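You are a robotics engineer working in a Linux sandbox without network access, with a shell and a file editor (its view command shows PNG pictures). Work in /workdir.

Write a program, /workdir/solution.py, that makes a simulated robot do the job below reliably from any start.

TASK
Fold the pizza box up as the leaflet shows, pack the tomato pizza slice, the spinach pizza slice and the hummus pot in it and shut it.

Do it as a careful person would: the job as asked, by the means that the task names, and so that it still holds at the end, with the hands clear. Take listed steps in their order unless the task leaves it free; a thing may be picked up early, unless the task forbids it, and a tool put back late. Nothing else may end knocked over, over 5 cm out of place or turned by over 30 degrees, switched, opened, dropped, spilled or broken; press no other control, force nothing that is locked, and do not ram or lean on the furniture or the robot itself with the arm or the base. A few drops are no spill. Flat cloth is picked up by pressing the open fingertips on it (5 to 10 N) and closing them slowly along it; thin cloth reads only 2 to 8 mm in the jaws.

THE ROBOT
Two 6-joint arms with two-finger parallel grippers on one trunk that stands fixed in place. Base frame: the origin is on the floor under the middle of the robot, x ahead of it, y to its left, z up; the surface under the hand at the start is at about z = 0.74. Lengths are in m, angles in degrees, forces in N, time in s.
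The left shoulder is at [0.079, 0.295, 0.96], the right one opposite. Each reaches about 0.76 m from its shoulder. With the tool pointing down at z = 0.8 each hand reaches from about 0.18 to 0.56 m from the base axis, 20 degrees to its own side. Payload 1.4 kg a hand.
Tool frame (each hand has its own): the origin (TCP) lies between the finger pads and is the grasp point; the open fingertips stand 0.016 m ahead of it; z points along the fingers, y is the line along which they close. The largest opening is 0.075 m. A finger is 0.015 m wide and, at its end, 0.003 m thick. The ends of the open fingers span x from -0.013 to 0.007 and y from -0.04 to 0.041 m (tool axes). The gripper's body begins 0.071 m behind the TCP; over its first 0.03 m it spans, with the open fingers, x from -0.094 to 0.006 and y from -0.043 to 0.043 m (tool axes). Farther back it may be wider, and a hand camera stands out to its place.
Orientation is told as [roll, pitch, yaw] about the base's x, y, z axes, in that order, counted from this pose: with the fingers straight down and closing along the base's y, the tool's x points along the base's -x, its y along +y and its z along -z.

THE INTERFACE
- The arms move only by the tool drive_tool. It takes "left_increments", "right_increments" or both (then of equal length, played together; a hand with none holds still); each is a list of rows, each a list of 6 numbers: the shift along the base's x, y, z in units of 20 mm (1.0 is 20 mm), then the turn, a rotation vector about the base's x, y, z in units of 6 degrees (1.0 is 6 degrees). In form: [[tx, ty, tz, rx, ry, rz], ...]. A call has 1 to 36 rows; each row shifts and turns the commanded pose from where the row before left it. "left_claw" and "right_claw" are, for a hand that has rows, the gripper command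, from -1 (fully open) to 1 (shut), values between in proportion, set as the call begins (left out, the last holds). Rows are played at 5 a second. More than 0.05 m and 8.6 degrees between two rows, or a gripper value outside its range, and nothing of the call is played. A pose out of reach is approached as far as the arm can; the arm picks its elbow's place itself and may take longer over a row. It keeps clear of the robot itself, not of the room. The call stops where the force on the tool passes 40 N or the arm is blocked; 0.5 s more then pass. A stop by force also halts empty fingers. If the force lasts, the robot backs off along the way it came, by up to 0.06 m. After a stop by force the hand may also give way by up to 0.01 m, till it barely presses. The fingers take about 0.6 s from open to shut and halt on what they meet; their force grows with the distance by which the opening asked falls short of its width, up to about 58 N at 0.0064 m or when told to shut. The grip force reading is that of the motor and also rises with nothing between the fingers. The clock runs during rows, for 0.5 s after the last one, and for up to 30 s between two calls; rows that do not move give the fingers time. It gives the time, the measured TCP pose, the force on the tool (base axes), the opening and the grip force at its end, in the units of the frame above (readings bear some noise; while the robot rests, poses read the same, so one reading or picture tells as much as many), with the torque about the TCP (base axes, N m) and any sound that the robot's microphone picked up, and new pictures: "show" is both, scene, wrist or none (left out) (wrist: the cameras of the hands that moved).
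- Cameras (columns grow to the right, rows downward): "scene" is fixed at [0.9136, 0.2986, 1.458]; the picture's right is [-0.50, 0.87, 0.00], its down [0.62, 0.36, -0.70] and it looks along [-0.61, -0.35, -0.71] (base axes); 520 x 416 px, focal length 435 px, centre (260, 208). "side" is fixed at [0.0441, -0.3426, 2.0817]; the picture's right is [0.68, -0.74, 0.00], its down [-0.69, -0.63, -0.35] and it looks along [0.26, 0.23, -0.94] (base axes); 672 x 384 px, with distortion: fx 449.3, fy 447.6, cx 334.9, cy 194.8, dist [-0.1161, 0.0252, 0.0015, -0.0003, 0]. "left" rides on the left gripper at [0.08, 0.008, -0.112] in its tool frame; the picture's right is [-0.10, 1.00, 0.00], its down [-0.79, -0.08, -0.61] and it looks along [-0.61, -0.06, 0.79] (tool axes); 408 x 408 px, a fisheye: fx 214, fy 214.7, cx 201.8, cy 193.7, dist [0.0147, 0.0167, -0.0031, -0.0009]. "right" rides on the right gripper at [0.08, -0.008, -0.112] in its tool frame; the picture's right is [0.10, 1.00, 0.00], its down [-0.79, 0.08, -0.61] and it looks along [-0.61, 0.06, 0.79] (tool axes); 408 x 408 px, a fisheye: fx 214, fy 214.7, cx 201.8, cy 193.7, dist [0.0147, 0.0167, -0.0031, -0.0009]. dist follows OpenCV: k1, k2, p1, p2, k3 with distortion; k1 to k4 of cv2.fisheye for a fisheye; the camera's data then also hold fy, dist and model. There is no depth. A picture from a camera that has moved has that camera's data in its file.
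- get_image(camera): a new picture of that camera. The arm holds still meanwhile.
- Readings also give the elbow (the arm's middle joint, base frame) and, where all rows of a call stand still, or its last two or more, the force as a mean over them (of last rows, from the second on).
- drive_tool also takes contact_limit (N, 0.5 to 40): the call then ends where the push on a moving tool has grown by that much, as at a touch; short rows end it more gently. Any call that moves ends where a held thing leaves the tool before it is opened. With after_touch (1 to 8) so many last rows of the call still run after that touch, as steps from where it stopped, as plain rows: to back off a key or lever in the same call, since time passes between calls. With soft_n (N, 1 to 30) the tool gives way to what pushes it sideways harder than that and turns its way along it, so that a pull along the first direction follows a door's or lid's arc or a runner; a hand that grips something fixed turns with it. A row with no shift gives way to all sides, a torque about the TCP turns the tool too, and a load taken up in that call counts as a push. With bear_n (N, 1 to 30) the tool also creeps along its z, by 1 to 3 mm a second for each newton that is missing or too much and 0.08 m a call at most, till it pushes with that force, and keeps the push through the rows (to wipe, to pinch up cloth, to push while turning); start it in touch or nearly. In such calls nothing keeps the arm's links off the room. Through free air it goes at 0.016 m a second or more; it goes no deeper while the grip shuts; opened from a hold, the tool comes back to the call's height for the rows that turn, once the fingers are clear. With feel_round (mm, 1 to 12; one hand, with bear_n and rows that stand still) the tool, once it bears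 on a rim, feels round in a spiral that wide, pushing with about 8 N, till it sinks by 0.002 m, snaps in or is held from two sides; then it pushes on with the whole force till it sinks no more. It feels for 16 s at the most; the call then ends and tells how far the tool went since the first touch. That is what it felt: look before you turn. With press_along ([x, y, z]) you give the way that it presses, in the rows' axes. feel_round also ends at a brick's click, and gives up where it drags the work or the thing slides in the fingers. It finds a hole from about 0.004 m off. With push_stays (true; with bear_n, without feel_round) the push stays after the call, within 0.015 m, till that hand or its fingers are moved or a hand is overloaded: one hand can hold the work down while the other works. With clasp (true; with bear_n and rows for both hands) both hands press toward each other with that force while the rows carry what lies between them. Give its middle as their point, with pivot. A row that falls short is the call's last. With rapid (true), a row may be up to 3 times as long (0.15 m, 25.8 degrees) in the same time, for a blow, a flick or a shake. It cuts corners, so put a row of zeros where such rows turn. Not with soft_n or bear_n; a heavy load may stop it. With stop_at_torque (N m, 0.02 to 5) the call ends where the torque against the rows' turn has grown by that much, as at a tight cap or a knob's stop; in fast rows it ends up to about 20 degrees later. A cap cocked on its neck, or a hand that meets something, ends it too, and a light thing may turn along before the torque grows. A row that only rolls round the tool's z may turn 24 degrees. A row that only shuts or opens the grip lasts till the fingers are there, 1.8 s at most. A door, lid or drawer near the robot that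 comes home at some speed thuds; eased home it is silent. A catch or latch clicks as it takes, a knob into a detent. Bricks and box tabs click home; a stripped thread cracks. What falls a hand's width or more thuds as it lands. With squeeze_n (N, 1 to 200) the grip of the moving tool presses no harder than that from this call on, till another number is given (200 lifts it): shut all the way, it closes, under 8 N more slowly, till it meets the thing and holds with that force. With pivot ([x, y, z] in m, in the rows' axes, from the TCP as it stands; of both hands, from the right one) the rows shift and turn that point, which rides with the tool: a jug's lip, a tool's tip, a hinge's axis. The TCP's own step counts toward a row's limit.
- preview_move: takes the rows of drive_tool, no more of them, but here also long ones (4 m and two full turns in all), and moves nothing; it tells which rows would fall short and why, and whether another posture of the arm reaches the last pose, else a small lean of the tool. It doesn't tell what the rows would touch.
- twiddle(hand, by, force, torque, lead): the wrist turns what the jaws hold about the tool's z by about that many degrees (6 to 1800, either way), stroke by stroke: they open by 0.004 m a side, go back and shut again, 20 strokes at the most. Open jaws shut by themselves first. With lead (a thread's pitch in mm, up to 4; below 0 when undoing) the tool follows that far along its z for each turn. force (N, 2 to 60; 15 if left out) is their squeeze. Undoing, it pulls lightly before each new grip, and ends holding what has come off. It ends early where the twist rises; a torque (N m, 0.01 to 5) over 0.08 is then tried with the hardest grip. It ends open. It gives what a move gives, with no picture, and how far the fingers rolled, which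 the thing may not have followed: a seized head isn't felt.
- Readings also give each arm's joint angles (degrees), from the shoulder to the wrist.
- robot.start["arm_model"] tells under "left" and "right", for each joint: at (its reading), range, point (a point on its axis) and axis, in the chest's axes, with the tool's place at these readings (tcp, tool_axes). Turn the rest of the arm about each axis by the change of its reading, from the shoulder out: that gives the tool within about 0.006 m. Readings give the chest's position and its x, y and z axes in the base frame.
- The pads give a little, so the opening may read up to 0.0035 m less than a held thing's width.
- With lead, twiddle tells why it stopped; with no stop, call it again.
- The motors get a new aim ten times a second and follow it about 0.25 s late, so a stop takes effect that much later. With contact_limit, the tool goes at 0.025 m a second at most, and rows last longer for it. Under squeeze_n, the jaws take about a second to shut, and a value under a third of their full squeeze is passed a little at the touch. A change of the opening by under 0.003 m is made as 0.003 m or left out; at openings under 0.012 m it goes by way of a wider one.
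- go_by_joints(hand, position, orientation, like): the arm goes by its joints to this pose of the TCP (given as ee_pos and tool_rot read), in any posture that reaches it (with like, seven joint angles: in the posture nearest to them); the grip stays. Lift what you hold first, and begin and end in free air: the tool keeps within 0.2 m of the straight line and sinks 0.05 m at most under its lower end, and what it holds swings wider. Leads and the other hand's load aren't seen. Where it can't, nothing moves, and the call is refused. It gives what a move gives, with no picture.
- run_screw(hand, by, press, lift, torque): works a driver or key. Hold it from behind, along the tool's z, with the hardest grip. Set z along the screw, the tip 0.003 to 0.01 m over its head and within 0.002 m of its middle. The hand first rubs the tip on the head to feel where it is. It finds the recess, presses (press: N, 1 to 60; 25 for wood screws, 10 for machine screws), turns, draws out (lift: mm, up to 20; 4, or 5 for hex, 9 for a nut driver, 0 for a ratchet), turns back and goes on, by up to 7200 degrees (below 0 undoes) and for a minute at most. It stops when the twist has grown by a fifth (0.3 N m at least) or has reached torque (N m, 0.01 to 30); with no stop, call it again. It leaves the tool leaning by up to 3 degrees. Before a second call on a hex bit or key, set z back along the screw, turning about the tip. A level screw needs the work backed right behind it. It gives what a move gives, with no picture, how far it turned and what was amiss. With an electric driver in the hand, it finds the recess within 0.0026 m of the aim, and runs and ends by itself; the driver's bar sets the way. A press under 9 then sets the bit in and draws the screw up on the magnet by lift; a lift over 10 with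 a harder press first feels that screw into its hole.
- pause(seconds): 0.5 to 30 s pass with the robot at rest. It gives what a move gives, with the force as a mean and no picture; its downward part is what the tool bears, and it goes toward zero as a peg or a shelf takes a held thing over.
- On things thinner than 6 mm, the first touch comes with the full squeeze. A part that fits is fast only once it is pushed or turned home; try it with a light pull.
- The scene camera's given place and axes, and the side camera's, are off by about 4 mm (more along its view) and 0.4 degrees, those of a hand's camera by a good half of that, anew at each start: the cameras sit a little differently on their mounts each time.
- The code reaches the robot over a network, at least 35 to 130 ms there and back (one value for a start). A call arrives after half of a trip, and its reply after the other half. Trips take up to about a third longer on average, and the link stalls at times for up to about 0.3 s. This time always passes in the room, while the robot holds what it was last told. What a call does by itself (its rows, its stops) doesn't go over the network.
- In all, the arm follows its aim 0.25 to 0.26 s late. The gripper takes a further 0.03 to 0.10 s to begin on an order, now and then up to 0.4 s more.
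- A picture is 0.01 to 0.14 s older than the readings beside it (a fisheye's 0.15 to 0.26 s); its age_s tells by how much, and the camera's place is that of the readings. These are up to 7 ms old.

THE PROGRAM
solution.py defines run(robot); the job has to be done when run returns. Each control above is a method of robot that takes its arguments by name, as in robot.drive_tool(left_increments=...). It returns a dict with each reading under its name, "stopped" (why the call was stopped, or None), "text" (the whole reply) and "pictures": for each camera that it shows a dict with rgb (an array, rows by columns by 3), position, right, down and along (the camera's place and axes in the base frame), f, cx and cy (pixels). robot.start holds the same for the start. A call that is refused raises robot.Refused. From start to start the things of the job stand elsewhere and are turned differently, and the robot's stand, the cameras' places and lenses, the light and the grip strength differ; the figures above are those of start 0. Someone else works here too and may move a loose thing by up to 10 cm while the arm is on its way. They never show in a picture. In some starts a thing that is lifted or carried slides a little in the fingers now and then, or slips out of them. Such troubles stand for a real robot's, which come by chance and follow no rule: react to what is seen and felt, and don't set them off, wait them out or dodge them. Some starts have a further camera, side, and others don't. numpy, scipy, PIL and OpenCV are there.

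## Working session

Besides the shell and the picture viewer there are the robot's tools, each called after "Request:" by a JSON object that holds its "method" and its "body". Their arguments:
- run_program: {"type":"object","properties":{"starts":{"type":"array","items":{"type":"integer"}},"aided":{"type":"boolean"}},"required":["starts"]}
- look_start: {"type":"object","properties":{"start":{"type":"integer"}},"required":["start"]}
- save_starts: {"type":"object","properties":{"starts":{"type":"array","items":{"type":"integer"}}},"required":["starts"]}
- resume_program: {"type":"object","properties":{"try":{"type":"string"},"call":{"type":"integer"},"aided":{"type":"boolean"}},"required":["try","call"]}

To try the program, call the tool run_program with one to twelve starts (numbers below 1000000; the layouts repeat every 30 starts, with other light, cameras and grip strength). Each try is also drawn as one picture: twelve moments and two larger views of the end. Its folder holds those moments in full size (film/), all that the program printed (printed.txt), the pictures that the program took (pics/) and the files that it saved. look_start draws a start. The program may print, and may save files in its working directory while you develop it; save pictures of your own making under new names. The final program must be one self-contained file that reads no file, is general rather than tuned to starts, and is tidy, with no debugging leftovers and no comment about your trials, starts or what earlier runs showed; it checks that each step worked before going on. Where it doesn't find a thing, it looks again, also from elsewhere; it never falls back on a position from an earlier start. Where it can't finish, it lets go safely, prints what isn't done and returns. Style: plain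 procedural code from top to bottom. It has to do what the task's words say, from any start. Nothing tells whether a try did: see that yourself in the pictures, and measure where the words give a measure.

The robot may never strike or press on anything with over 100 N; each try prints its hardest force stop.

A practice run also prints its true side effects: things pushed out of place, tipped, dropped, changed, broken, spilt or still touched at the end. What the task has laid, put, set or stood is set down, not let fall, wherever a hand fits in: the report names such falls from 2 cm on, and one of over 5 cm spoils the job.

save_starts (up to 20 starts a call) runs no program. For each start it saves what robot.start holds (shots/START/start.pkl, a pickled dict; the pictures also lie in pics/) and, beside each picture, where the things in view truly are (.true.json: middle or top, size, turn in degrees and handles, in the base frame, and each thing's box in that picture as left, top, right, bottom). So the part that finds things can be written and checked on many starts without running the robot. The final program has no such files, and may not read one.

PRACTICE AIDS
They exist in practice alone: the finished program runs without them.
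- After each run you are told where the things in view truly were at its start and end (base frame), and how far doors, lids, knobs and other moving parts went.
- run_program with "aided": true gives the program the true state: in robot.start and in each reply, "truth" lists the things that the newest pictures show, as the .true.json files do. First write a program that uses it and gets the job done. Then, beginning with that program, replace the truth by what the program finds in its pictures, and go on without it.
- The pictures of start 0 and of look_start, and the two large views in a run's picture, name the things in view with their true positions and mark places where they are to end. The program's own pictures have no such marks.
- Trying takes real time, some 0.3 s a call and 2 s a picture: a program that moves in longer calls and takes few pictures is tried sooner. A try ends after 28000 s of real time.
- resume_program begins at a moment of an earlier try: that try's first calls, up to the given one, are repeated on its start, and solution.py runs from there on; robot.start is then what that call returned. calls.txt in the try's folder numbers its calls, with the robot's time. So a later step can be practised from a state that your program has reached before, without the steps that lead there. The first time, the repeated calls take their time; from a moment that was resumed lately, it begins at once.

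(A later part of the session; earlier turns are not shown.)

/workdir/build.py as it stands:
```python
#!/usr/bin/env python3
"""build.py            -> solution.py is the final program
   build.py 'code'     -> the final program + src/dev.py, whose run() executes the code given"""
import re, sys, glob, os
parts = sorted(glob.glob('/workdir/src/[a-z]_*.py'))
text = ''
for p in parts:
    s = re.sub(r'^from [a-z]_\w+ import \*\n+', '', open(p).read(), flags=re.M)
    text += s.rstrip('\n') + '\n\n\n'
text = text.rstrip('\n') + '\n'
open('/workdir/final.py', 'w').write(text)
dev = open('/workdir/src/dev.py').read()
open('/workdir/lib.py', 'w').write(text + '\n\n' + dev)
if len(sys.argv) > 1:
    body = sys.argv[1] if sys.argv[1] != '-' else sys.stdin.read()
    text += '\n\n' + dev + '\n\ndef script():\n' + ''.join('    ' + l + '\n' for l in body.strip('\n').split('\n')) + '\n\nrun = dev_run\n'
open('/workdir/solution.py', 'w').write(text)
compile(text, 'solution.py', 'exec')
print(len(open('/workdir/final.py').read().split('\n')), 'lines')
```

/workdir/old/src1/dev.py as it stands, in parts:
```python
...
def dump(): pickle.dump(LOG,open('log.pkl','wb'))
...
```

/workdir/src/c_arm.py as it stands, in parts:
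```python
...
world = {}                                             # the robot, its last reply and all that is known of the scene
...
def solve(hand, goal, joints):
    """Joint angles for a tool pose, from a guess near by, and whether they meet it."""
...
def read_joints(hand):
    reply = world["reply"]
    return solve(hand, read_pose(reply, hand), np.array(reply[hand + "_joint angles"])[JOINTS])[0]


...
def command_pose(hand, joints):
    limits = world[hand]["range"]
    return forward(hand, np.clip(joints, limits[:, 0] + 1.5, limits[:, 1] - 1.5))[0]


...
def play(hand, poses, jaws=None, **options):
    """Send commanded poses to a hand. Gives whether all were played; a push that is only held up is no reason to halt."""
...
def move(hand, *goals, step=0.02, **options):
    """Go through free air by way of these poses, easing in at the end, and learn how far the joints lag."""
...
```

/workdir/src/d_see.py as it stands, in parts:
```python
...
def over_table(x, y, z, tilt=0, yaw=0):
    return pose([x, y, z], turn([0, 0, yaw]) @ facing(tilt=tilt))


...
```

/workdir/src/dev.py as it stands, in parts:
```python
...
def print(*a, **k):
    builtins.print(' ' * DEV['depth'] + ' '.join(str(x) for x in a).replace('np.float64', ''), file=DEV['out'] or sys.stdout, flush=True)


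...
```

```bash
cd /workdir && cat src/g_pack.py src/h_shut.py && cat tmp/s.sh tmp/q.sh tmp/o.sh && sed -n 1,243p src/dev.py | head -150
```

```text
from f_fold import *


# ---------------------------------------------------------------- packing the food

PAD = (0, 0, 7)                                        # mm: the point between the pads that takes the middle of a piece
HOME = mm(380, 130, 740)                               # where the left hand picks things up most easily
PLACES = {TOMATO: (-27, -37), SPINACH: (-27, 29), POT: (53, -4)}
BAYS = {TOMATO: ((-88, -77), (32, -6)), SPINACH: ((-88, -20), (32, 69)), POT: ((20, -77), (88, 69)), "all": ((-88, -77), (88, 69))}


def width(name):
    return FOOD_SIZE[name][0] * 1000


def foot(name, T, spin=0.0):
    """The frame under the middle of a piece; x runs along a slice."""
    return T @ pose([0, 0, -FOOD_SIZE[name][2]], turn([0, 0, 90 + spin]))


def foot_like(name, frame):
    """The frame under a piece as it was last seen, turned as nearly like this one as its shape allows."""
    spin = heading(frame) - heading(foot(name, world["food"][name]))
    return foot(name, world["food"][name], spin if name == POT else 180 * np.round(spin / 180))


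def holding(frame, tilt, z=0.0):
    return spot((0, 0, 10 + z), facing(tilt=tilt), PAD, frame)


def leeway(hand, T, jaws, things, elbow=BENT):
    """How much room a pose leaves: mm from other things and the trunk, and degrees in the joints, also a little higher."""
    points = apply(T, hand_points(jaws))
    room = min(clearance(things, points) - 4, 1000 * (points[points[:, 2] < 0.88, 0].min(initial=1) - TRUNK))
    for height in (0, 60):
        room = room if room < 0 else min(room, joint_room(hand, raised(T, height), elbow) - 3)
    return room


def choose_grip(name, T, things):
    """The best way to take a piece that lies so, and to set it into the box: its leeway, frame and tilt."""
    place = world["box"] @ pose(mm(*PLACES[name], 2.6))
    tilts = [tilt for tilt in ((23, 27, 31) if name == POT else range(0, 36, 7))
             if leeway("left", holding(place, tilt), 0, cKDTree([[0, 0, 0]]), STRETCHED) > 0]
    grips = [(leeway("left", holding(foot(name, T, spin), tilt), width(name) + 18, things), foot(name, T, spin), tilt)
             for spin in range(0, 360, 15 if name == POT else 180) for tilt in tilts]
    return max(grips, key=lambda grip: grip[0] if grip[0] < 0 else 20 + min(grip[0], 14) - abs(grip[2] - 10) / 5, default=(-90, T, 0))


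def seek(name):
    """Look for a piece of food from one place after another."""
    world["food"].pop(name, None)
    for x, y, tilt, yaw in LOOKOUTS:
        approach("left", over_table(x, y, 0.98, tilt, yaw), jaws=WIDEST, squeeze_n=200)
        views = [take_view(camera) for camera in ("left", *world["cameras"])]
        if find_food(name, views):
            carve(views[0])
            return
    raise NotDone(f"the {name} was not found")


def see_food(name, hand, reach=0.13):
    """Find a piece anew from where the hand is, and the hand's height with it. Gives whether it lies where it was thought to."""
    before, view = world["food"][name], take_view(hand)
    if not any(find_food(name, [view], before, r) for r in sorted({reach, 0.13})):
        seek(name)
        return False
    rise = rise_of(view, name, world["food"][name])
    print(f"rise {rise:.1f}")
    if abs(rise) > 3:
        correct(hand, raised(true_pose(hand), -rise), true_joints(hand))
        view["pose"] = raised(view["pose"], -rise)
        find_food(name, [view], world["food"][name], 0.032)
    carve(view)
    now = world["food"][name]
    return np.linalg.norm((now - before)[:2, 3]) < 0.02 and (name == POT or abs(now[:3, 0] @ before[:3, 0]) > cosd(15))


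def touch_down(hand, T, press):
    """Lower the tool from close above till it bears lightly. Gives by how many mm it stays above the pose."""
    move(hand, T, step=0.005, push=(0, 0, 0))
    high = (true_pose(hand) - T)[2, 3] * 1000
    for _ in range(4):
        follow(hand, [raised(T, high - z) for z in (1, 2, 2, 2)], (0, 0, -press))
        before, high = high, (true_pose(hand) - T)[2, 3] * 1000
        if before - high < 3:
            break
    print(f"touch {high:.1f} after {_ + 1}")
    return high


def way_in(name, things):
    """The first stretch of the shortest clear way over the table to where a piece can be picked up, or None."""
    T = world["food"][name]
    steps = np.array(list(product(range(-30, 7), range(-12, 25), [0])))
    shifts, start = steps * 0.0125, np.abs(steps).sum(1).argmin()
    places = T[:3, 3] + shifts
    room = things.query(food_rim(name, T)[::2] + shifts[:, None], distance_upper_bound=0.03)[0].min(1) * 1000
    free = (room > min(4, room[start] - 1)) & (places[:, 0] > min(world["near edge"] + 0.05, T[0, 3] - 0.001))
    toll = np.where(free, 4 - 3 * ramp(room, 3, 20), 1e6)
    links = cKDTree(shifts).sparse_distance_matrix(cKDTree(shifts), 0.029).multiply(toll)
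    costs, previous = dijkstra(links, indices=start, return_predecessors=True)
    ends = (costs < 2) & (costs > 0) & (steps % 2 == 0).all(1) & (np.linalg.norm(places - world["left"]["points"][1], axis=1) < 0.68)
    for k in sorted(np.where(ends)[0], key=lambda k: costs[k]):
        if choose_grip(name, pose(shifts[k]) @ T, things)[0] > 5:
            most = 0.08 if name == POT else 0.04
            while np.linalg.norm(shifts[previous[k]]) > 0.8 * most:
                k = previous[k]
            return shifts[k] * min(1, most / np.linalg.norm(shifts[k]))
    return None


def touching(name, along, axes, z=0):
    """The pose with the shut fingertips over a piece, a little way (mm) from its middle."""
    return spot(along + (0, 0, z), axes, (7 * (axes[2, 0] < -0.1), 0, 16), pose(world["food"][name][:3, 3]))


def choose_touch(name, way, things):
    """The hand, the place on a piece and the tool's axes with which to draw it along this way."""
    T, best, chosen = world["food"][name], -np.inf, None
    for hand, along, tilt, swing, spin in product(HANDS, (0, 12, -12) if name == POT else (0, 18, -18, 36, -36), range(10, 51, 8),
                                                  (0, 20, -20), (0, 45, -45, 90, -90)):
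        bearing = np.degrees(np.arctan2(*(T[:2, 3] - world[hand]["points"][0, :2])[::-1]))
        axes = turn([0, 0, bearing + swing]) @ facing(tilt=tilt) @ turn([0, 0, spin])
        ease = -abs(along) / 12 - tilt / 20 - abs(swing) / 20 - abs(spin) / 45 - 3 * (hand == "right")
        rating = ease + 12
        for share in (0, 0.5, 1):
            if rating > best:
                room = leeway(hand, pose(share * way) @ touching(name, along * T[:3, 1], axes), 0, things, STRETCHED - 6 * share)
                rating = min(rating, ease + room / 2 - 30 * (room < 0))
        if rating > best:
            best, chosen = rating, (hand, along * T[:3, 1], axes)
    print(f"touch rating {best:.1f} {chosen[:2]} z {chosen[2][:, 2].round(2).tolist()} x {chosen[2][:, 0].round(2).tolist()}")
    return chosen


def draw_in(name):
    """Slide a piece, under the lightly pressing fingertips, toward where it can be picked up."""
    things, follows = obstacles(name), 0.94 if name == POT else 0.66
    way = way_in(name, things)
    way = (0.02 * unit((HOME - world["food"][name][:3, 3]) * [1, 1, 0]) if way is None else way) / follows
    hand, along, axes = choose_touch(name, way, things)
    park(OTHER[hand])
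    approach(hand, touching(name, along, axes, 60), 105 if hand == "left" else 200, jaws=0, squeeze_n=200)
    if see_food(name, hand):
        move(hand, touching(name, along, axes, 14))
        settle(hand, touching(name, along, axes, 14), 3)
        if touch_down(hand, touching(name, along, axes), 3) < 12:
            T = true_pose(hand)
            follow(hand, between(T, pose(way) @ T, 0.003), 1.5 * unit(way) @ world["box"][:3, :3] - [0, 0, 3], fade=1)
            world["food"][name] = pose((true_pose(hand) - T)[:3, 3] * [follows, follows, 0]) @ world["food"][name]
        print(f"dragged {way * 1000} tip {apply(true_pose(hand), mm(7, 0, 16)) * 1000} true {DEV['things'].get(name, {}).get('centre')}")
        let_up(hand, 80)
        see_food(name, hand)
    park("right")


def pick(name, frame, tilt):
    """Take a piece by its sides. Gives its pose in the frame under the fingers, or None."""
    approach("left", holding(frame, tilt, 60), jaws=width(name) + 18, squeeze_n=200)
    for z, reach in ((32, 0.13), (27, 0.024)):
        if not see_food(name, "left", reach):
            return None
        frame = foot_like(name, frame)
        move("left", holding(frame, tilt, z), step=0.01)
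        settle("left", holding(frame, tilt, z), 1.5)
    for astray in (0.0035 if name == POT else 0.008, 0.007 if name == POT else 0.014):
        high = touch_down("left", holding(frame, tilt), 1.5)
        if high > 9:
            break
        correct("left", raised(true_pose("left"), -high), true_joints("left"))
        find_food(name, [take_view("left")], world["food"][name], 0.024)
        frame = foot_like(name, frame)
        off = (frame[:3, 3] - apply(true_pose("left"), mm(*PAD))) @ frame[:3, :3]
        peek("left", f"high {high:.1f} off {off[:2] * 1000}")
        if abs(off[0]) < astray and abs(off[1]) < astray + 0.003:
            if shut_on(name):
                return pose([off[0], 0, 0]) @ inverse(frame) @ world["food"][name]
            break
        move("left", raised(true_pose("left"), 9), holding(frame, tilt, 9), step=0.006)
        settle("left", holding(frame, tilt, 9))
    stay("left", 3, jaws=width(name) + 18, squeeze_n=200)
    move("left", lifted(true_pose("left"), 60))
    if high > 9:
        draw_in(name)
    return None


def holds(name):
    return -12 < opening("left") - width(name) < 3


def shut_on(name):
    for _ in range(3):
        if opening("left") > width(name) + 1:
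            stay("left", 6, jaws=0, squeeze_n=5 if name == POT else 3.5)
    peek("left", "shut")
    return holds(name)


def place_for(name):
    """Where in the box a piece goes: its usual place, or a little farther from what is packed already."""
    outline = apply(inverse(foot(name, pose())), food_rim(name, pose()))[:, :2] * 1000
    outline = np.vstack([outline, [(x, side * (width(name) / 2 + 8)) for x in (-8, 8) for side in (-1, 1)]])
    shifts = np.stack(np.meshgrid(*[np.arange(-6.0, 7)] * 2), -1).reshape(-1, 2)
    points = (shifts + PLACES[name])[:, None] + outline
    others = np.vstack([[1, 1, 0]] + [food_rim(other, T) for other, T in world["packed"].items()])[:, :2] * 1000
    room = np.min([cKDTree(others).query(points)[0], 86 - np.abs(points[..., 0]), 73 - np.abs(points[..., 1] + 3)], 0).min(1)
    return shifts[np.argmax(np.minimum(room, 6) - 0.15 * np.linalg.norm(shifts, axis=1))] + PLACES[name]


def lower(T):
    """Lower the left hand in stages till it, or what it holds, bears. Gives by how many mm it stays above the pose."""
    for z in (22, 7):
        move("left", raised(T, z), step=0.008)
        if (true_pose("left") - T)[2, 3] * 1000 > z + 7:
            return (true_pose("left") - T)[2, 3] * 1000
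        settle("left", raised(T, z), 1.2)
    return touch_down("left", T, 1.5)


def set_down(name, T):
    """Lower the held piece and let go, unless it comes to rest too high. Gives by how many mm it did."""
    high = lower(T)
    peek("left", f"set {high:.1f}")
    if high < 11:
        stay("left", 4, jaws=width(name) + 7, squeeze_n=200)
    move("left", raised(true_pose("left"), 65 - high), step=0.012)
    return high


def carry(name, goal):
    """Take the held piece to a pose, no higher than the things on the way require."""
    things, load = obstacles(name), np.vstack([hand_points(60), RING * 0.055 + mm(*TIP), RING * 0.03 + mm(*TIP)])
    for height in (66, 100, 130):
        ends = lifted(true_pose("left"), height), lifted(goal, height)
        if clearance(things, np.vstack([apply(T, load) for T in between(*ends, 0.015, 10)])) > 9:
            break
    move("left", *ends, goal, step=0.015)


def put(name, tilt, seat):
    """Lay the held piece in the box; if it then lies too far along, take it as before and set it right. Gives whether it lies there."""
    def under():
        return world["box"] @ pose(mm(*place, 2.6) - [seat[0, 3], 0, 0])

    place = place_for(name)
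    carry(name, holding(under(), tilt, 62))
    views = look("left")
    frame = true_pose("left") @ inverse(holding(pose(), tilt))
    T, score = search_food(views[:1], name, frame @ seat, 0.024, 0)
    print("in hand", (inverse(frame) @ T)[:2, 3] * 1000, round(score, 2), "was", round(seat[0, 3] * 1000, 1), "to", place)
    if score > 0.45 and abs((inverse(frame) @ T)[1, 3]) < 0.005:
        seat[0, 3] = (inverse(frame) @ T)[0, 3]
    for tries_left in range(4, -1, -1):
        if not holds(name):
            return False
        high = set_down(name, holding(under(), tilt))
        if high >= 11:
            seat[0, 3] += np.sign(place[0]) * (0.007 if high > 28 else -0.005)
            continue
        world["food"][name] = under() @ seat
        review()
        astray = world["packed"].get(name, pose())[:2, 3] * 1000 - place
        if name not in world["packed"] or abs(astray[0]) < 4 + 3 * lies_well(name) or abs(astray[1]) > 8 or not tries_left:
            return True
        approach("left", holding(under(), tilt, 62), jaws=width(name) + 10, squeeze_n=200)
        look("left")
        world["food"][name] = world["box"] @ world["packed"].pop(name)
        if lower(holding(under(), tilt)) < 7:
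            shut_on(name)
        move("left", raised(true_pose("left"), 22), step=0.008)
        seat[0, 3] += astray[0] / 1000
    return False


def fetch(name):
    """Bring a piece within reach, pick it up and lay it in the box; put it back if that fails with the piece in hand."""
    picks = 0
    for _ in range(12):
        rating, frame, tilt = choose_grip(name, world["food"][name], obstacles(name))
        print("grip", round(rating, 1), frame[:2, 3] * 1000, round(heading(frame)), tilt)
        picks = (picks + 1) * (rating > 0 and picks < 3)
        seat = pick(name, frame, tilt) if picks else draw_in(name)
        if seat is not None:
            back = true_pose("left")
            try:
                return put(name, tilt, seat)
            finally:
                if holds(name):
                    carry(name, raised(back, 40))
                    set_down(name, back)
    return False


def review():
    """See how the pieces lie in the box."""
    approach("left", spot((-10, 0, 110), facing(tilt=12)), jaws=WIDEST, squeeze_n=200)
    views = look("left")
    for name in PLACES:
        T = world["box"] @ world["packed"].pop(name) if name in world["packed"] else world["food"].get(name)
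        if T is not None and in_box(T):
            world["food"].pop(name, None)
            if any(find_food(name, views, T, reach) for reach in (0.024, 0.1)) and in_box(world["food"][name]):
                world["packed"][name] = inverse(world["box"]) @ world["food"].pop(name)
                print(name[0], world["packed"][name][:2, 3] * 1000, round(heading(world["packed"][name])))


def lies_well(name):
    """Whether a piece is in the box, and leaves room for the pieces to come and for the lid's wings and flap."""
    if name not in world["packed"]:
        return False
    low, high = BAYS["all" if len(world["packed"]) == len(PLACES) else name]
    rim = food_rim(name, world["packed"][name])[:, :2] * 1000
    return (rim > low).all() and (rim < high).all()


def hindrance(name):
    """Nothing for a piece that can be picked up where it lies; the more, the farther off another is, or if it is hemmed in."""
    if name not in world["food"] or choose_grip(name, world["food"][name], obstacles(name))[0] > 0:
        return 0.0
    return np.linalg.norm(world["food"][name][:3, 3] - HOME) + (way_in(name, obstacles(name)) is None)


def unpacked():
    return [name for name in PLACES if not lies_well(name)]


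def pack_next():
    """Pack the missing piece that is easiest to get at."""
    place_box("pack")
    park("right")
    name = min(unpacked(), key=lambda name: world["attempts"].count(name) // 2 + hindrance(name))
    world["attempts"].append(name)
    if name in world["packed"]:
        world["food"][name] = world["box"] @ world["packed"].pop(name)
    if name not in world["food"]:
        seek(name)
    if not fetch(name):
        seek(name)
        review()
    return not unpacked()
from g_pack import *


# ---------------------------------------------------------------- shutting the lid

def lid_point(back, lid, out):
    """Where (v, z) a point of the lid's outer face is, so many mm from its crease."""
    return np.array([-81.5, 1.3]) + 49.3 * ray(180 - back) + out * ray(180 - back - lid) + 1.3 * ray(270 - back - lid)


def flap_point(lid, flap, out):
    """The same for the flap's outer face, with the back wall up."""
    return np.array([-81.5, 50.6]) + 153.4 * ray(90 - lid) + out * ray(90 - lid - flap) + 1.3 * ray(180 - lid - flap)


def on_lid(v, z, lean, jaws=WIDEST):
    """The right hand with its forward fingertip at a place over the box's middle."""
    return spot((0, v, z), facing(0, lean), (0, jaws / 2 + 2, 16))


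def before_box(v, z, lean):
    return spot((0, v, z), facing(0, -lean, 8), (0, -2, 16))


def lower_lid():
    """With the left hand against the front wall, push the back wall up from behind and the lid over."""
    back, lid = world["angles"]["back"], world["angles"]["lid"]
    approach("left", before_box(115, 60, 33), jaws=0, squeeze_n=200)
    look("left")
    move("left", before_box(92, 38, 33), before_box(84, 38, 33), step=0.006)
    way = [(-246, 87, 26, 0, 0, 0), (-214, 131, 33, 0, 0.3, 0.3), (-166, 164, 38, 0, 0.4, 0.2), (-122, 181, 40, 0, 0.5, 0.1)]
    if back + lid > 62:
        way = [(*lid_point(back, lid, 110) - (25, 0), 42, 0, 0, 0)]
    way += [(*lid_point(70, lid + 5, 70), 42, 0, 0.8, -0.5), (*lid_point(72, lid + 5, 70), 45, WIDEST, 1, 0)]
    way += [(*lid_point(90, angle, 70), lean, WIDEST, *2.3 * ray(-angle - 14))
            for angle, lean in ((14, 46), (30, 46), (45, 44), (56, 42)) if angle > min(lid + 8, 50)]
    way += [(*lid_point(90, angle, 71), 100 - angle, WIDEST, 0.8, -2) for angle in (59, 64)]
    approach("right", on_lid(way[0][0] - 26, 205, 15, 0), 225, jaws=0, squeeze_n=200)
    look("right")
    move("right", on_lid(way[0][0] - 19, way[0][1] + 40, way[0][2] - 6, 0), on_lid(*way[0][:4]))
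    for name, angle in (("back", 60), ("lid", 40)):
        expect(name, angle, 30)
    for rows in stretches(way, 6):
        brace("left", (0, -0.3 - 0.5 * rows[-1, 4], 0))
        follow("right", [on_lid(*row[:4]) for row in rows], np.c_[np.zeros(6), rows[:, 4:]], (0, rows[-1, 3] / 2, 16), jaws=rows[-1, 3])
        peek("right", f"{rows[-1].round()}", (0, rows[-1, 3] / 2 + 2, 16))
    stay("left", 3)
    move("left", before_box(110, 40, 33), before_box(135, 80, 35), before_box(125, 112, 35), step=0.01)
    track(back=90, lid=65)
    look("left", shift=0.008)


def tuck():
    """Bend the flap in and lead it behind the front wall with the left hand, while the right one holds against that."""
    def lid():
        return world["angles"]["back"] + world["angles"]["lid"] - 90

    def on_top(angle):
        return about(apply(held, mm(0, -WIDEST / 2, 16)), world["box"][:3, 0] * (first - angle)) @ held

    def work(way):
        """Rows of the lid's and the flap's angle and the right hand's downward push."""
        for rows in stretches(way, 3):
            pushes = [135 / lever * ramp(flap, rest - 3, rest + 55) * ray(-a - flap) for a, flap, _ in rows]
            places = [before_box(*flap_point(a, flap, lever), 35) for a, flap, _ in rows]
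            extra[0] = np.clip(steer("left", places, np.c_[np.zeros(3), pushes], (0, -2, 16), extra[0] * [1, 1, 0.6], 0.35), -2, 2)
            against = (0, -pushes[-1][0] - extra[0, 1] - 0.5, -rows[-1, 2])
            extra[1] = np.clip(steer("right", [on_top(a) for a in rows[:, 0]], [against] * 3, finger, extra[1] * [1, 0.7, 0.7], 0.35), -2, 2)
            peek("left", f"{rows[-1].round()} want {flap_point(*rows[-1, :2], lever)}", (0, -2, 16))
            peek("right", "   ", finger)

    finger, lever, extra = (0, WIDEST / 2 + 2, 16), 32, np.zeros((2, 3))
    held, first, rest = true_pose("right"), lid(), min(world["angles"]["flap"], 80)
    move("left", before_box(*flap_point(first, rest - 12, lever), 35), step=0.008)
    settle("left", before_box(*flap_point(first, rest - 10, lever), 35))
    work([(first, flap, 1.2) for flap in np.linspace(rest - 10, 108, 8)])
    track(back=88, lid=first + 4, flap=101)
    look("left", shift=0.004)
    lever = np.clip(np.linalg.norm(where("left", (0, -2, 16))[1:] - flap_point(lid(), 0, 0)), 22, 38)
    print("lever", lever, world["angles"]["back"], world["angles"]["lid"], world["angles"]["flap"])
    last = 90 - np.degrees(np.arcsin((lever + 1) / 153.4))
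    work([(lid(), world["angles"]["flap"], 2)] + [(a, 107, 3.5) for a in np.linspace(lid(), last, 5)] + [(last, 105, 5), (last, 95, 5)])
    for share in (0.5, 0):
        lean_on("left", share * world["left"]["push"])
        lean_on("right", wrench(true_pose("right"), finger, (0, share * 3, -5)))
        peek("left", "ease", (0, -2, 16))
    move("left", before_box(105, 80, 35), before_box(125, 112, 35), step=0.01)
    peek("right", "left off", finger)
    for angle, press in ((85, 5), (90, 6)):
        follow("right", [on_top(angle)] * 4, (0, 0.5, -press), finger)
        peek("right", f"press {press}", finger)
    stay("right", 4)
    move("right", pose(mm(0, -8, 4) @ world["box"][:3, :3].T) @ true_pose("right"), lifted(true_pose("right"), 150), step=0.01)
    for name in ("back", "lid", "flap"):
        expect(name, 90, 15)


def is_shut():
    return world["angles"]["back"] > 80 and world["angles"]["back"] + world["angles"]["lid"] > 176


def shut_lid():
    if not is_shut():
        place_box("shut")
        lower_lid()
        tuck()
        park("right")
        move("left", spot((-40, 110, 150), facing(0, -15, 10)), jaws=WIDEST)
        look("left", "right", shift=0.01)
    return is_shut()
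#!/bin/bash
# s.sh RUN : one line per start
for d in $(ls -d /workdir/runs/$1_start* | sort -t t -k4 -n); do
  echo "$(basename $d): $(grep -E '^> |^ *! |DONE|Error|STOPPED' $d/out.txt | grep -v '^ *> clear' | sed -E -e 's/^> (raise_|fold_|stand_)?//' -e 's/ pizza slice//' -e 's/ +/ /g' -e 's/STOPPED stopped in row [0-9]+/STOP/' | cut -c1-75 | uniq | tr '\n' ';') $(tail -1 $d/out.txt | cut -c5-)"
done
#!/bin/bash
# q.sh RUN_START pattern [lines] [width]: quiet log from the first match on
/workdir/tmp/o.sh $1 1 2000 ${4:-170} | sed -n "/$2/,\$p" | grep -v "^ *look#.* err \[[^]]*\] -\?[0-9.]* *$" | grep -v " [lr] at \|^ *gap\|^saved\|^ *! .*same" | sed -E 's/; the command.*//; s/\(the reading.*//; s/stopped in row [0-9]+ //; s/ corr (\[[^]]*\] ?)+//' | uniq | head -${3:-60}
#!/bin/bash
# o.sh RUN_START [from] [to] [width]
d=$(ls -d /workdir/runs/*$1 | tail -1); sed -n "${2:-1},${3:-400}p" $d/out.txt | sed -E -e 's/ +/ /g' -e 's/\[ /[/g' -e 's/ \]/]/g' -e 's/\. / /g' -e 's/\.\]/]/g' -e 's/ box \[[^]]*\] -?[0-9]+//' | cut -c1-${4:-170}
# ================================================================ development only
import pickle, builtins, time, traceback, functools, copy, sys
np.set_printoptions(suppress=True, linewidth=200, precision=1)
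TRUE = {'pizza box right side': 'near side', 'pizza box left side': 'far side', 'pizza box right front ear': 'near front ear',
        'pizza box left front ear': 'far front ear', 'pizza box right back ear': 'near back ear', 'pizza box left back ear': 'far back ear',
        'pizza box front wall': 'front', 'pizza box wall top': 'top', 'pizza box inner wall': 'inner', 'pizza box back wall': 'back',
        'pizza box lid': 'lid', 'pizza box lid flap': 'flap', 'pizza box right lid wing': 'near wing', 'pizza box left lid wing': 'far wing'}
DEV = {'angles': {}, 'things': {}, 'log': [], 'base': 0, 'shown': {}, 'out': None, 'peek': 0, 'depth': 0}


def print(*a, **k):
    builtins.print(' ' * DEV['depth'] + ' '.join(str(x) for x in a).replace('np.float64', ''), file=DEV['out'] or sys.stdout, flush=True)


def abbr(k):
    return ''.join(w[0] for w in k.split()) if ' ' in k else k


def take_truth(reply):
    for t in reply.get('truth', []):
        if t['name'] in TRUE:
            DEV['angles'][TRUE[t['name']]] = t['now']
        else:
            DEV['things'][t['name']] = t


def true_box():
    b = DEV['things'].get('pizza box')
    return None if b is None else pose([*b['centre'][:2], 0.74], turn([0, 0, b['yaw'] - 180]))


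class Spy:
    def __init__(self, robot):
        self.robot, self.start, self.Refused = robot, robot.start, robot.Refused

    def __getattr__(self, name):
        def call(**k):
            before = world.get('reply')
            reply = getattr(self.robot, name)(**k)
            take_truth(reply)
            if name == 'drive_tool':
                for h in HANDS:
                    if h + '_increments' in k:
                        rows = np.array(k[h + '_increments'])
                        gap = pose_error(world[h]['command'], read_pose(before, h))
                        q = np.array(before[h + '_joint angles'])[JOINTS]
                        rec = dict(call=ncall(), hand=h, gap=gap[:3] * 1000, turn=np.degrees(gap[3:]), lead=solve(h, world[h]['command'], q)[0] - q, rows=rows,
                                   went=pose_error(read_pose(reply, h), read_pose(before, h)), stopped=reply.get('stopped'), force=reply[h + '_force'], push=world[h]['push'].copy(),
                                   line=[f'{f.name}:{f.lineno}' for f in traceback.extract_stack()[-7:-1] if f.name not in ('g', 'play', 'follow')], dt=reply['t'] - before['t'])
                        DEV.setdefault('drive', []).append(rec)
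                        if reply.get('stopped'):
                            print('gap', rec['gap'], 'turn', rec['turn'], 'lead', rec['lead'], 'steps', (np.linalg.norm(rows[:, :3], axis=1) * 20).round(0), rec['line'][-2:])
            if reply.get('stopped'):
                print('STOPPED', reply['stopped'][:90])
            for l in reply.get('text', '').split('\n'):
                if 'reach' in l or 'itself' in l or 'clear' in l or l.startswith('heard'):
                    print('NOTE', l[:170])
            return reply
        return call


def ncall():
    return DEV['base'] + DEV['robot']._n - 1


def changes():
    out = {}
    for k, v in DEV['angles'].items():
        if abs(v - DEV['shown'].get(k, 0)) > 1.9:
            DEV['shown'][k] = v
            out[abbr(k)] = round(v)
    return str(out).replace("'", '') if out else ''


def slim(view):
    return {k: copy.copy(v) for k, v in view.items() if k not in ('light', 'free', 'shade', 'brown')}


def fat(v):
    return dict(v, **make_view(v['picture'], v['pose'], v['centre'], v['covariance'], v.get('table', world.get('near edge', 0))))


def box_error():
    B = true_box()
    if B is None:
        return ''
    E = inverse(B) @ world['box']
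    t = DEV['things']['pizza box']
    return f"box {t['centre'][:2]} {(t['yaw']) % 360 - 180:.0f} err {(E[:2, 3] * 1000).round(0)} {heading(E):.1f}" + (f" tilt {t['tilt']}" if t['tilt'] > 1 else '')


_look = look


def look(*cameras, **k):
    before = {h: true_pose(h) for h in HANDS}
    prior = dict(box=world['box'], angles=dict(world['angles']), doubts=dict(world['doubts']), play=dict(world['play']), cameras=dict(world['cameras']))
    DEV['given'] = []
    try:
        views = _look(*cameras, **k)
    except Halted as e:
        print(f"look#{len(DEV['log'])} {','.join(cameras)} {world['share']:.2f} {e}")
        DEV['log'].append(dict(views=DEV['given'][:len(cameras)], given=DEV['given'], prior=prior, box=world['box'], angles=dict(world['angles']), true_box=true_box(),
                               true_angles=dict(DEV['angles']), things=copy.deepcopy(DEV['things']), call=ncall(), kw=k))
        raise
    off = {abbr(n): f"{world['angles'][n]:.0f}/{v:.0f}" for n, v in DEV['angles'].items() if abs(world['angles'][n] - v) > 4 and n not in ('top', 'inner')}
    bend = DEV['angles'].get('top', 0) + DEV['angles'].get('inner', 0)
    if DEV['angles'] and abs(bend - front_bend()) > 4:
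        off['bend'] = f"{front_bend():.0f}/{bend:.0f}"
    corr = ' '.join(str((pose_error(true_pose(h), before[h])[:3] * 1000).round(0)) for h in cameras if h in HANDS)
    seen = changes() if DEV['angles'] else str({abbr(n): round(v) for n, v in world['angles'].items() if abs(v - prior['angles'][n]) > 2 or n in prior['doubts']}).replace("'", '')
    print(f"look#{len(DEV['log'])} {','.join(cameras)} {world['share']:.2f} corr {corr} {box_error()} {seen}", 'OFF ' + str(off).replace("'", '') if off else '')
    DEV['log'].append(dict(views=[slim(v) for v in views], given=DEV['given'], prior=prior, box=world['box'], angles=dict(world['angles']), true_box=true_box(),
                           true_angles=dict(DEV['angles']), things=copy.deepcopy(DEV['things']), call=ncall(), kw=k))
    return views


_choose = choose_station


def choose_station(stage):
    B = _choose(stage)
    if B is not world['box']:
        print(f"station {stage} {B[0, 3]:.3f} {B[1, 3]:.3f} {heading(B):.0f} cost {station_cost(stage, B, obstacles(), np.inf):.0f}, here {station_cost(stage, world['box'], obstacles(), np.inf):.0f}")
    return B


_take_view = take_view


def take_view(camera, *a, **k):
    view = _take_view(camera, *a, **k)
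    DEV.setdefault('given', []).append(slim(view))
    return view


_find_food = find_food


def find_food(name, views, near=None, reach=0.34):
    keep = []
    global search_food
    plain = search_food
    def spy(*a):
        keep.append(plain(*a)); return keep[-1]
    search_food = spy
    try:
        ok = _find_food(name, views) if near is None else _find_food(name, views, near, reach)
    finally:
        search_food = plain
```

```bash
cd /workdir && sed -n 150,243p src/dev.py | cut -c1-200 | grep -n "def \|wrap" ; ./build.py - <<'EOF'
import pickle
rows = []
for hand, poses in (("right", [(0.30, -0.2, 0.80, 0), (0.38, -0.2, 0.80, 0), (0.45, -0.2, 0.80, 0), (0.49, -0.2, 0.80, 0), (0.51, -0.2, 0.80, 0), (0.525, -0.2, 0.80, 0), (0.54, -0.2, 0.80, 0),
                             (0.55, -0.2, 0.80, 15), (0.6, -0.2, 0.80, 25), (0.5, -0.2, 0.80, 30), (0.4, -0.2, 0.9, 0), (0.3, -0.25, 0.98, 10)]),
                    ("left", [(0.30, 0.2, 0.92, 0), (0.38, 0.2, 0.92, 0), (0.45, 0.2, 0.92, 0), (0.49, 0.2, 0.92, 0), (0.51, 0.2, 0.92, 0), (0.4, 0.0, 0.8, 0), (0.4, -0.05, 0.8, 10), (0.45, -0.05, 0.8, 25)])):
    arm = world[hand]
    for x, y, z, tilt in poses:
        move(hand, over_table(x, y, z, tilt), step=0.03)
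        q0 = read_joints(hand)
        res = []
        for s in (np.array([1, 1, 1, 1, 1, 1]), np.array([-1, -1, -1, -1, -1, -1]), np.array([1, 1, -1, -1, 1, 1]), np.array([-1, -1, 1, 1, -1, -1])):
            qc = solve(hand, arm["command"], read_joints(hand))[0]
            goal = q0 + 2.2 * s
            play(hand, [command_pose(hand, qc + (goal - qc) * f) for f in (0.3, 0.55, 0.75, 0.9, 0.97, 1, 1)])
            q = read_joints(hand)
            lag = solve(hand, arm["command"], q)[0] - q
            res.append(lag)
            rows.append((hand, x, y, z, tilt, s, q, lag, world["reply"][hand + "_force"]))
        np.set_printoptions(precision=2)
        print(hand[0], x, tilt, q0[1:4].round(0), 'up', res[0][:4], 'dn', res[1][:4], '+-', res[2][1:4], '-+', res[3][1:4])
    move(hand, over_table(0.3, 0.25 if hand == "left" else -0.28, 0.98, 15), step=0.03)
pickle.dump(rows, open("lags.pkl", "wb"))
EOF
```

```text
11:def food_truth():
22:def peek(hand, tag='', at=TIP):
33:def save(name):
39:def load(path):
53:def traced(f, keep):
54:    @functools.wraps(f)
55:    def g(*a, **k):
81:def dev_run(robot):
2253 lines
```

Request:
{"method": "run_program", "body": {"starts": [20,23], "aided": true}}

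```text
start 20: the program ran to its end; ended at 0 s after 0 calls; force stops 0; side effects: none; picture: runs/105_start20/film.png
truly, at the start (base frame, m): pizza box middle [0.453, -0.101, 0.741], turned -173.0 degrees; tomato pizza slice middle [0.373, 0.178, 0.748], turned -4.0 degrees; pizza box inside top [0.453, -0.103, 0.743], turned -173.0 degrees; spinach pizza slice middle [0.525, 0.131, 0.748], turned -103.0 degrees; hummus pot middle [0.601, 0.21, 0.75], turned -94.0 degrees; pizza box right side middle [0.338, -0.116, 0.741], turned to 0.0 degrees (shut 90.0, open 0.0); pizza box right front ear middle [0.324, -0.009, 0.741], turned to -0.0 degrees (shut 90.0, open 0.0); pan support middle [0.459, 0.294, 0.781], turned 90.0 degrees; pizza box right back ear middle [0.351, -0.221, 0.741], turned to 0.0 degrees (shut 90.0, open 0.0); pizza box front wall middle [0.44, 0.004, 0.741], turned to -0.0 degrees (shut 90.0, open 0.0); pan support middle [0.503, 0.294, 0.781], turned 90.0 degrees; pizza box wall top middle [0.436, 0.032, 0.741], turned to -0.0 degrees (shut 90.0, open 0.0); pizza box inner wall middle [0.433, 0.059, 0.741], turned to 0.0 degrees (shut 90.0, open 0.0); pizza box back wall middle [0.466, -0.207, 0.741], turned to -0.0 degrees (shut 90.0, open 0.0); small enamel disc middle [0.348, 0.39, 0.747], turned -90.0 degrees; pan support middle [0.547, 0.294, 0.781], turned 90.0 degrees
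truly, at the end (base frame, m): pizza box middle [0.453, -0.101, 0.741], turned -173.0 degrees; tomato pizza slice middle [0.373, 0.178, 0.748], turned -4.0 degrees; pizza box inside top [0.453, -0.103, 0.743], turned -173.0 degrees; spinach pizza slice middle [0.525, 0.131, 0.748], turned -103.0 degrees; hummus pot middle [0.601, 0.21, 0.75], turned -94.0 degrees; pizza box right side middle [0.338, -0.116, 0.741], turned to 0.0 degrees (shut 90.0, open 0.0); pizza box right front ear middle [0.324, -0.009, 0.741], turned to -0.0 degrees (shut 90.0, open 0.0); pan support middle [0.459, 0.294, 0.781], turned 90.0 degrees; pizza box right back ear middle [0.351, -0.221, 0.741], turned to 0.0 degrees (shut 90.0, open 0.0); pizza box front wall middle [0.44, 0.004, 0.741], turned to -0.0 degrees (shut 90.0, open 0.0); pan support middle [0.503, 0.294, 0.781], turned 90.0 degrees; pizza box wall top middle [0.436, 0.032, 0.741], turned to -0.0 degrees (shut 90.0, open 0.0); pizza box inner wall middle [0.433, 0.059, 0.741], turned to 0.0 degrees (shut 90.0, open 0.0); pizza box back wall middle [0.466, -0.207, 0.741], turned to -0.0 degrees (shut 90.0, open 0.0); small enamel disc middle [0.348, 0.39, 0.747], turned -90.0 degrees; pan support middle [0.547, 0.294, 0.781], turned 90.0 degrees
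truly, parts that move: pizza box right side turns from 90 (shut) to 0 (open) degrees: 0 at the start, 0 to 0 on the way, 0 at the end; pizza box right front ear turns from 90 (shut) to 0 (open) degrees: -0 at the start, -0 to -0 on the way, -0 at the end; pizza box right back ear turns from 90 (shut) to 0 (open) degrees: 0 at the start, 0 to 0 on the way, 0 at the end; pizza box front wall turns from 90 (shut) to 0 (open) degrees: -0 at the start, -0 to -0 on the way, -0 at the end; pizza box wall top turns from 90 (shut) to 0 (open) degrees: -0 at the start, -0 to -0 on the way, -0 at the end; pizza box inner wall turns from 90 (shut) to 0 (open) degrees: 0 at the start, 0 to 0 on the way, 0 at the end; pizza box back wall turns from 90 (shut) to 0 (open) degrees: -0 at the start, -0 to -0 on the way, -0 at the end

start 23: the program ran to its end; ended at 0 s after 0 calls; force stops 0; side effects: none; picture: runs/105_start23/film.png
truly, at the start (base frame, m): pizza box middle [0.428, -0.204, 0.741], turned 156.0 degrees; tomato pizza slice middle [0.379, 0.079, 0.748], turned -173.0 degrees; pizza box inside top [0.428, -0.206, 0.743], turned 156.0 degrees; spinach pizza slice middle [0.566, 0.077, 0.748], turned 176.0 degrees; hummus pot middle [0.717, 0.188, 0.75], turned -47.0 degrees; pizza box right side middle [0.322, -0.158, 0.741], turned to 0.0 degrees (shut 90.0, open 0.0); pizza box right back ear middle [0.28, -0.255, 0.741], turned to 0.0 degrees (shut 90.0, open 0.0); pizza box back wall middle [0.386, -0.302, 0.741], turned to -0.0 degrees (shut 90.0, open 0.0); pizza box right front ear middle [0.365, -0.06, 0.741], turned to -0.0 degrees (shut 90.0, open 0.0); pizza box front wall middle [0.471, -0.107, 0.741], turned to -0.0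 degrees (shut 90.0, open 0.0); pizza box wall top middle [0.482, -0.082, 0.741], turned to -0.0 degrees (shut 90.0, open 0.0); pizza box right lid wing middle [0.247, -0.355, 0.741], turned to 0.0 degrees (shut 90.0, open 0.0); small flame crown middle [0.348, 0.362, 0.75], turned -90.0 degrees; pizza box inner wall middle [0.493, -0.056, 0.741], turned to -0.0 degrees (shut 90.0, open 0.0); pizza box left side middle [0.535, -0.251, 0.741], turned to 0.0 degrees (shut 90.0, open 0.0); pizza box lid middle [0.346, -0.395, 0.741], turned to -0.0 degrees (shut 90.0, open 0.0)
truly, at the end (base frame, m): pizza box middle [0.428, -0.204, 0.741], turned 156.0 degrees; tomato pizza slice middle [0.379, 0.079, 0.748], turned -173.0 degrees; pizza box inside top [0.428, -0.206, 0.743], turned 156.0 degrees; spinach pizza slice middle [0.566, 0.077, 0.748], turned 176.0 degrees; hummus pot middle [0.717, 0.188, 0.75], turned -47.0 degrees; pizza box right side middle [0.322, -0.158, 0.741], turned to 0.0 degrees (shut 90.0, open 0.0); pizza box right back ear middle [0.28, -0.255, 0.741], turned to 0.0 degrees (shut 90.0, open 0.0); pizza box back wall middle [0.386, -0.302, 0.741], turned to -0.0 degrees (shut 90.0, open 0.0); pizza box right front ear middle [0.365, -0.06, 0.741], turned to -0.0 degrees (shut 90.0, open 0.0); pizza box front wall middle [0.471, -0.107, 0.741], turned to -0.0 degrees (shut 90.0, open 0.0); pizza box wall top middle [0.482, -0.082, 0.741], turned to -0.0 degrees (shut 90.0, open 0.0); pizza box right lid wing middle [0.247, -0.355, 0.741], turned to 0.0 degrees (shut 90.0, open 0.0); small flame crown middle [0.348, 0.362, 0.75], turned -90.0 degrees; pizza box inner wall middle [0.493, -0.056, 0.741], turned to -0.0 degrees (shut 90.0, open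 0.0); pizza box left side middle [0.535, -0.251, 0.741], turned to 0.0 degrees (shut 90.0, open 0.0); pizza box lid middle [0.346, -0.395, 0.741], turned to -0.0 degrees (shut 90.0, open 0.0)
truly, parts that move: pizza box right side turns from 90 (shut) to 0 (open) degrees: 0 at the start, 0 to 0 on the way, 0 at the end; pizza box right back ear turns from 90 (shut) to 0 (open) degrees: 0 at the start, 0 to 0 on the way, 0 at the end; pizza box back wall turns from 90 (shut) to 0 (open) degrees: -0 at the start, -0 to -0 on the way, -0 at the end; pizza box right front ear turns from 90 (shut) to 0 (open) degrees: -0 at the start, -0 to -0 on the way, -0 at the end; pizza box front wall turns from 90 (shut) to 0 (open) degrees: -0 at the start, -0 to -0 on the way, -0 at the end; pizza box wall top turns from 90 (shut) to 0 (open) degrees: -0 at the start, -0 to -0 on the way, -0 at the end; pizza box right lid wing turns from 90 (shut) to 0 (open) degrees: 0 at the start, 0 to 0 on the way, 0 at the end; pizza box inner wall turns from 90 (shut) to 0 (open) degrees: -0 at the start, -0 to -0 on the way, -0 at the end
```

```bash
cd /workdir && cat runs/105_start20/out.txt | tail; sed -n 200,243p src/dev.py
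```

```text
    joints = follow(hand, path[1:-1] + ending, **options)
  File "solution.py", line 813, in follow
    pushes = [arm["push"] * (1 - share) + share * wrench(T, at, force) for T, force, share in zip(path, forces, shares)]
                                                  ~~~~~~^^^^^^^^^^^^^^
  File "solution.py", line 706, in wrench
    load = (np.r_[force, 0, 0, 0][:6].reshape(2, 3) @ world["box"][:3, :3].T).ravel()
                                                      ~~~~~^^^^^^^
KeyError: 'box'

end: call 0 t 0.0 real 0 s cpu 1 s


def traced(f, keep):
    @functools.wraps(f)
    def g(*a, **k):
        args = ' '.join(str(x) for x in a if isinstance(x, (str, int)))
        print('>', f.__name__, args)
        DEV['depth'] += 1
        try:
            result = f(*a, **k)
        except Exception as e:
            print('!', type(e).__name__, e)
            raise
        finally:
            DEV['depth'] -= 1
        if keep:
            n = DEV['count'] = DEV.get('count', 0) + 1
            save(f'{n:02d}_' + (f.__name__ + '_' + args).strip('_').replace(' ', '_'))
        return result
    return g


for _n in 'survey raise_near_side raise_far_side fold_ears fold_front raise_lid_parts stand_back pack_next shut_lid'.split():
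    if _n in globals():
        globals()[_n] = traced(globals()[_n], True)
for _n in 'clear_hands carry_box slide_blank first_lift press_down sweep twist_ear scoop prebend roll seat raise_back fetch lower_lid tuck pick put draw_in'.split():
    if _n in globals():
        globals()[_n] = traced(globals()[_n], False)


def dev_run(robot):
    DEV.update(out=open('out.txt', 'w'), robot=robot)
    t0 = time.time()
    take_truth(robot.start)
    start_arms(Spy(robot))
    try:
        script()
    except BaseException:
        print(traceback.format_exc()[-1500:])
    finally:
        print(f'end: call {ncall()} t {world["reply"]["t"]} real {time.time() - t0:.0f} s cpu {time.process_time():.0f} s')
        pickle.dump(DEV['log'], open('log.pkl', 'wb'))
        pickle.dump(DEV.get('food', []), open('food.pkl', 'wb'))
        pickle.dump(DEV.get('drive', []), open('drive.pkl', 'wb'))
```

```bash
cd /workdir && cat > tmp/lagx.txt <<'EOF'
import pickle
world["box"] = np.eye(4)
rows = []
for hand, poses in (("right", [(0.30, -0.2, 0.80, 0), (0.38, -0.2, 0.80, 0), (0.45, -0.2, 0.80, 0), (0.49, -0.2, 0.80, 0), (0.51, -0.2, 0.80, 0), (0.525, -0.2, 0.80, 0), (0.54, -0.2, 0.80, 0),
                             (0.55, -0.2, 0.80, 15), (0.6, -0.2, 0.80, 25), (0.5, -0.2, 0.80, 30), (0.4, -0.2, 0.9, 0), (0.3, -0.25, 0.98, 10)]),
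                    ("left", [(0.30, 0.2, 0.92, 0), (0.38, 0.2, 0.92, 0), (0.45, 0.2, 0.92, 0), (0.49, 0.2, 0.92, 0), (0.4, 0.0, 0.85, 0), (0.4, -0.05, 0.8, 10), (0.45, -0.05, 0.8, 25)])):
    arm = world[hand]
    for x, y, z, tilt in poses:
        move(hand, over_table(x, y, z, tilt), step=0.03)
        q0 = read_joints(hand)
        res = []
        for s in (np.array([1, 1, 1, 1, 1, 1]), np.array([-1, -1, -1, -1, -1, -1]), np.array([1, 1, -1, -1, 1, 1]), np.array([-1, -1, 1, 1, -1, -1])):
            qc = solve(hand, arm["command"], read_joints(hand))[0]
            goal = q0 + 2.2 * s
            play(hand, [command_pose(hand, qc + (goal - qc) * f) for f in (0.3, 0.55, 0.75, 0.9, 0.97, 1, 1)])
            q = read_joints(hand)
            lag = solve(hand, arm["command"], q)[0] - q
            res.append(lag)
            rows.append((hand, x, y, z, tilt, s, q, lag, world["reply"][hand + "_force"]))
        np.set_printoptions(precision=2)
        print(hand[0], x, tilt, q0[1:4].round(0), 'up', res[0][:4], 'dn', res[1][:4], '+-', res[2][1:4], '-+', res[3][1:4])
    move(hand, over_table(0.3, 0.25 if hand == "left" else -0.28, 0.98, 15), step=0.03)
pickle.dump(rows, open("lags.pkl", "wb"))
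EOF
./build.py - < tmp/lagx.txt
```

```text
2253 lines
```

Request:
{"method": "run_program", "body": {"starts": [20], "aided": true}}

```text
start 20: the program ran to its end; ended at 202 s after 97 calls; force stops 0; side effects: none; picture: runs/106_start20/film.png
truly, at the start (base frame, m): pizza box middle [0.453, -0.101, 0.741], turned -173.0 degrees; tomato pizza slice middle [0.373, 0.178, 0.748], turned -4.0 degrees; pizza box inside top [0.453, -0.103, 0.743], turned -173.0 degrees; spinach pizza slice middle [0.525, 0.131, 0.748], turned -103.0 degrees; hummus pot middle [0.601, 0.21, 0.75], turned -94.0 degrees; pizza box right side middle [0.338, -0.116, 0.741], turned to 0.0 degrees (shut 90.0, open 0.0); pizza box right front ear middle [0.324, -0.009, 0.741], turned to -0.0 degrees (shut 90.0, open 0.0); pan support middle [0.459, 0.294, 0.781], turned 90.0 degrees; pizza box right back ear middle [0.351, -0.221, 0.741], turned to 0.0 degrees (shut 90.0, open 0.0); pizza box front wall middle [0.44, 0.004, 0.741], turned to -0.0 degrees (shut 90.0, open 0.0); pan support middle [0.503, 0.294, 0.781], turned 90.0 degrees; pizza box wall top middle [0.436, 0.032, 0.741], turned to -0.0 degrees (shut 90.0, open 0.0); pizza box inner wall middle [0.433, 0.059, 0.741], turned to 0.0 degrees (shut 90.0, open 0.0); pizza box back wall middle [0.466, -0.207, 0.741], turned to -0.0 degrees (shut 90.0, open 0.0); small enamel disc middle [0.348, 0.39, 0.747], turned -90.0 degrees; pan support middle [0.547, 0.294, 0.781], turned 90.0 degrees
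truly, at the end (base frame, m): pizza box middle [0.453, -0.101, 0.741], turned -173.0 degrees; tomato pizza slice middle [0.373, 0.178, 0.748], turned -4.0 degrees; pizza box inside top [0.453, -0.103, 0.743], turned -173.0 degrees; spinach pizza slice middle [0.525, 0.131, 0.748], turned -103.0 degrees; hummus pot middle [0.601, 0.21, 0.75], turned -94.0 degrees; pan support middle [0.459, 0.294, 0.781], turned 90.0 degrees; pizza box right back ear middle [0.351, -0.221, 0.741], turned to 0.0 degrees (shut 90.0, open 0.0); pizza box right lid wing middle [0.374, -0.323, 0.741], turned to 0.0 degrees (shut 90.0, open 0.0); small enamel disc middle [0.348, 0.39, 0.747], turned -90.0 degrees; pan support middle [0.503, 0.294, 0.781], turned 90.0 degrees; pizza box right side middle [0.338, -0.116, 0.741], turned to 0.0 degrees (shut 90.0, open 0.0); pizza box lid middle [0.479, -0.307, 0.741], turned to 0.0 degrees (shut 90.0, open 0.0); pizza box back wall middle [0.466, -0.207, 0.741], turned to -0.0 degrees (shut 90.0, open 0.0); pan support middle [0.547, 0.294, 0.781], turned 90.0 degrees; small flame crown middle [0.348, 0.462, 0.75], turned -90.0 degrees; drying block middle [0.525, 0.308, 0.752], turned -90.0 degrees
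truly, parts that move: pizza box right side turns from 90 (shut) to 0 (open) degrees: 0 at the start, 0 to 0 on the way, 0 at the end; pizza box right front ear turns from 90 (shut) to 0 (open) degrees: -0 at the start, -0 to -0 on the way, -0 at the end; pizza box right back ear turns from 90 (shut) to 0 (open) degrees: 0 at the start, 0 to 0 on the way, 0 at the end; pizza box front wall turns from 90 (shut) to 0 (open) degrees: -0 at the start, -0 to -0 on the way, -0 at the end; pizza box wall top turns from 90 (shut) to 0 (open) degrees: -0 at the start, -0 to -0 on the way, -0 at the end; pizza box inner wall turns from 90 (shut) to 0 (open) degrees: 0 at the start, 0 to 0 on the way, 0 at the end; pizza box back wall turns from 90 (shut) to 0 (open) degrees: -0 at the start, -0 to -0 on the way, -0 at the end; pizza box right lid wing turns from 90 (shut) to 0 (open) degrees: 0 at the start, 0 to 0 on the way, 0 at the end
```

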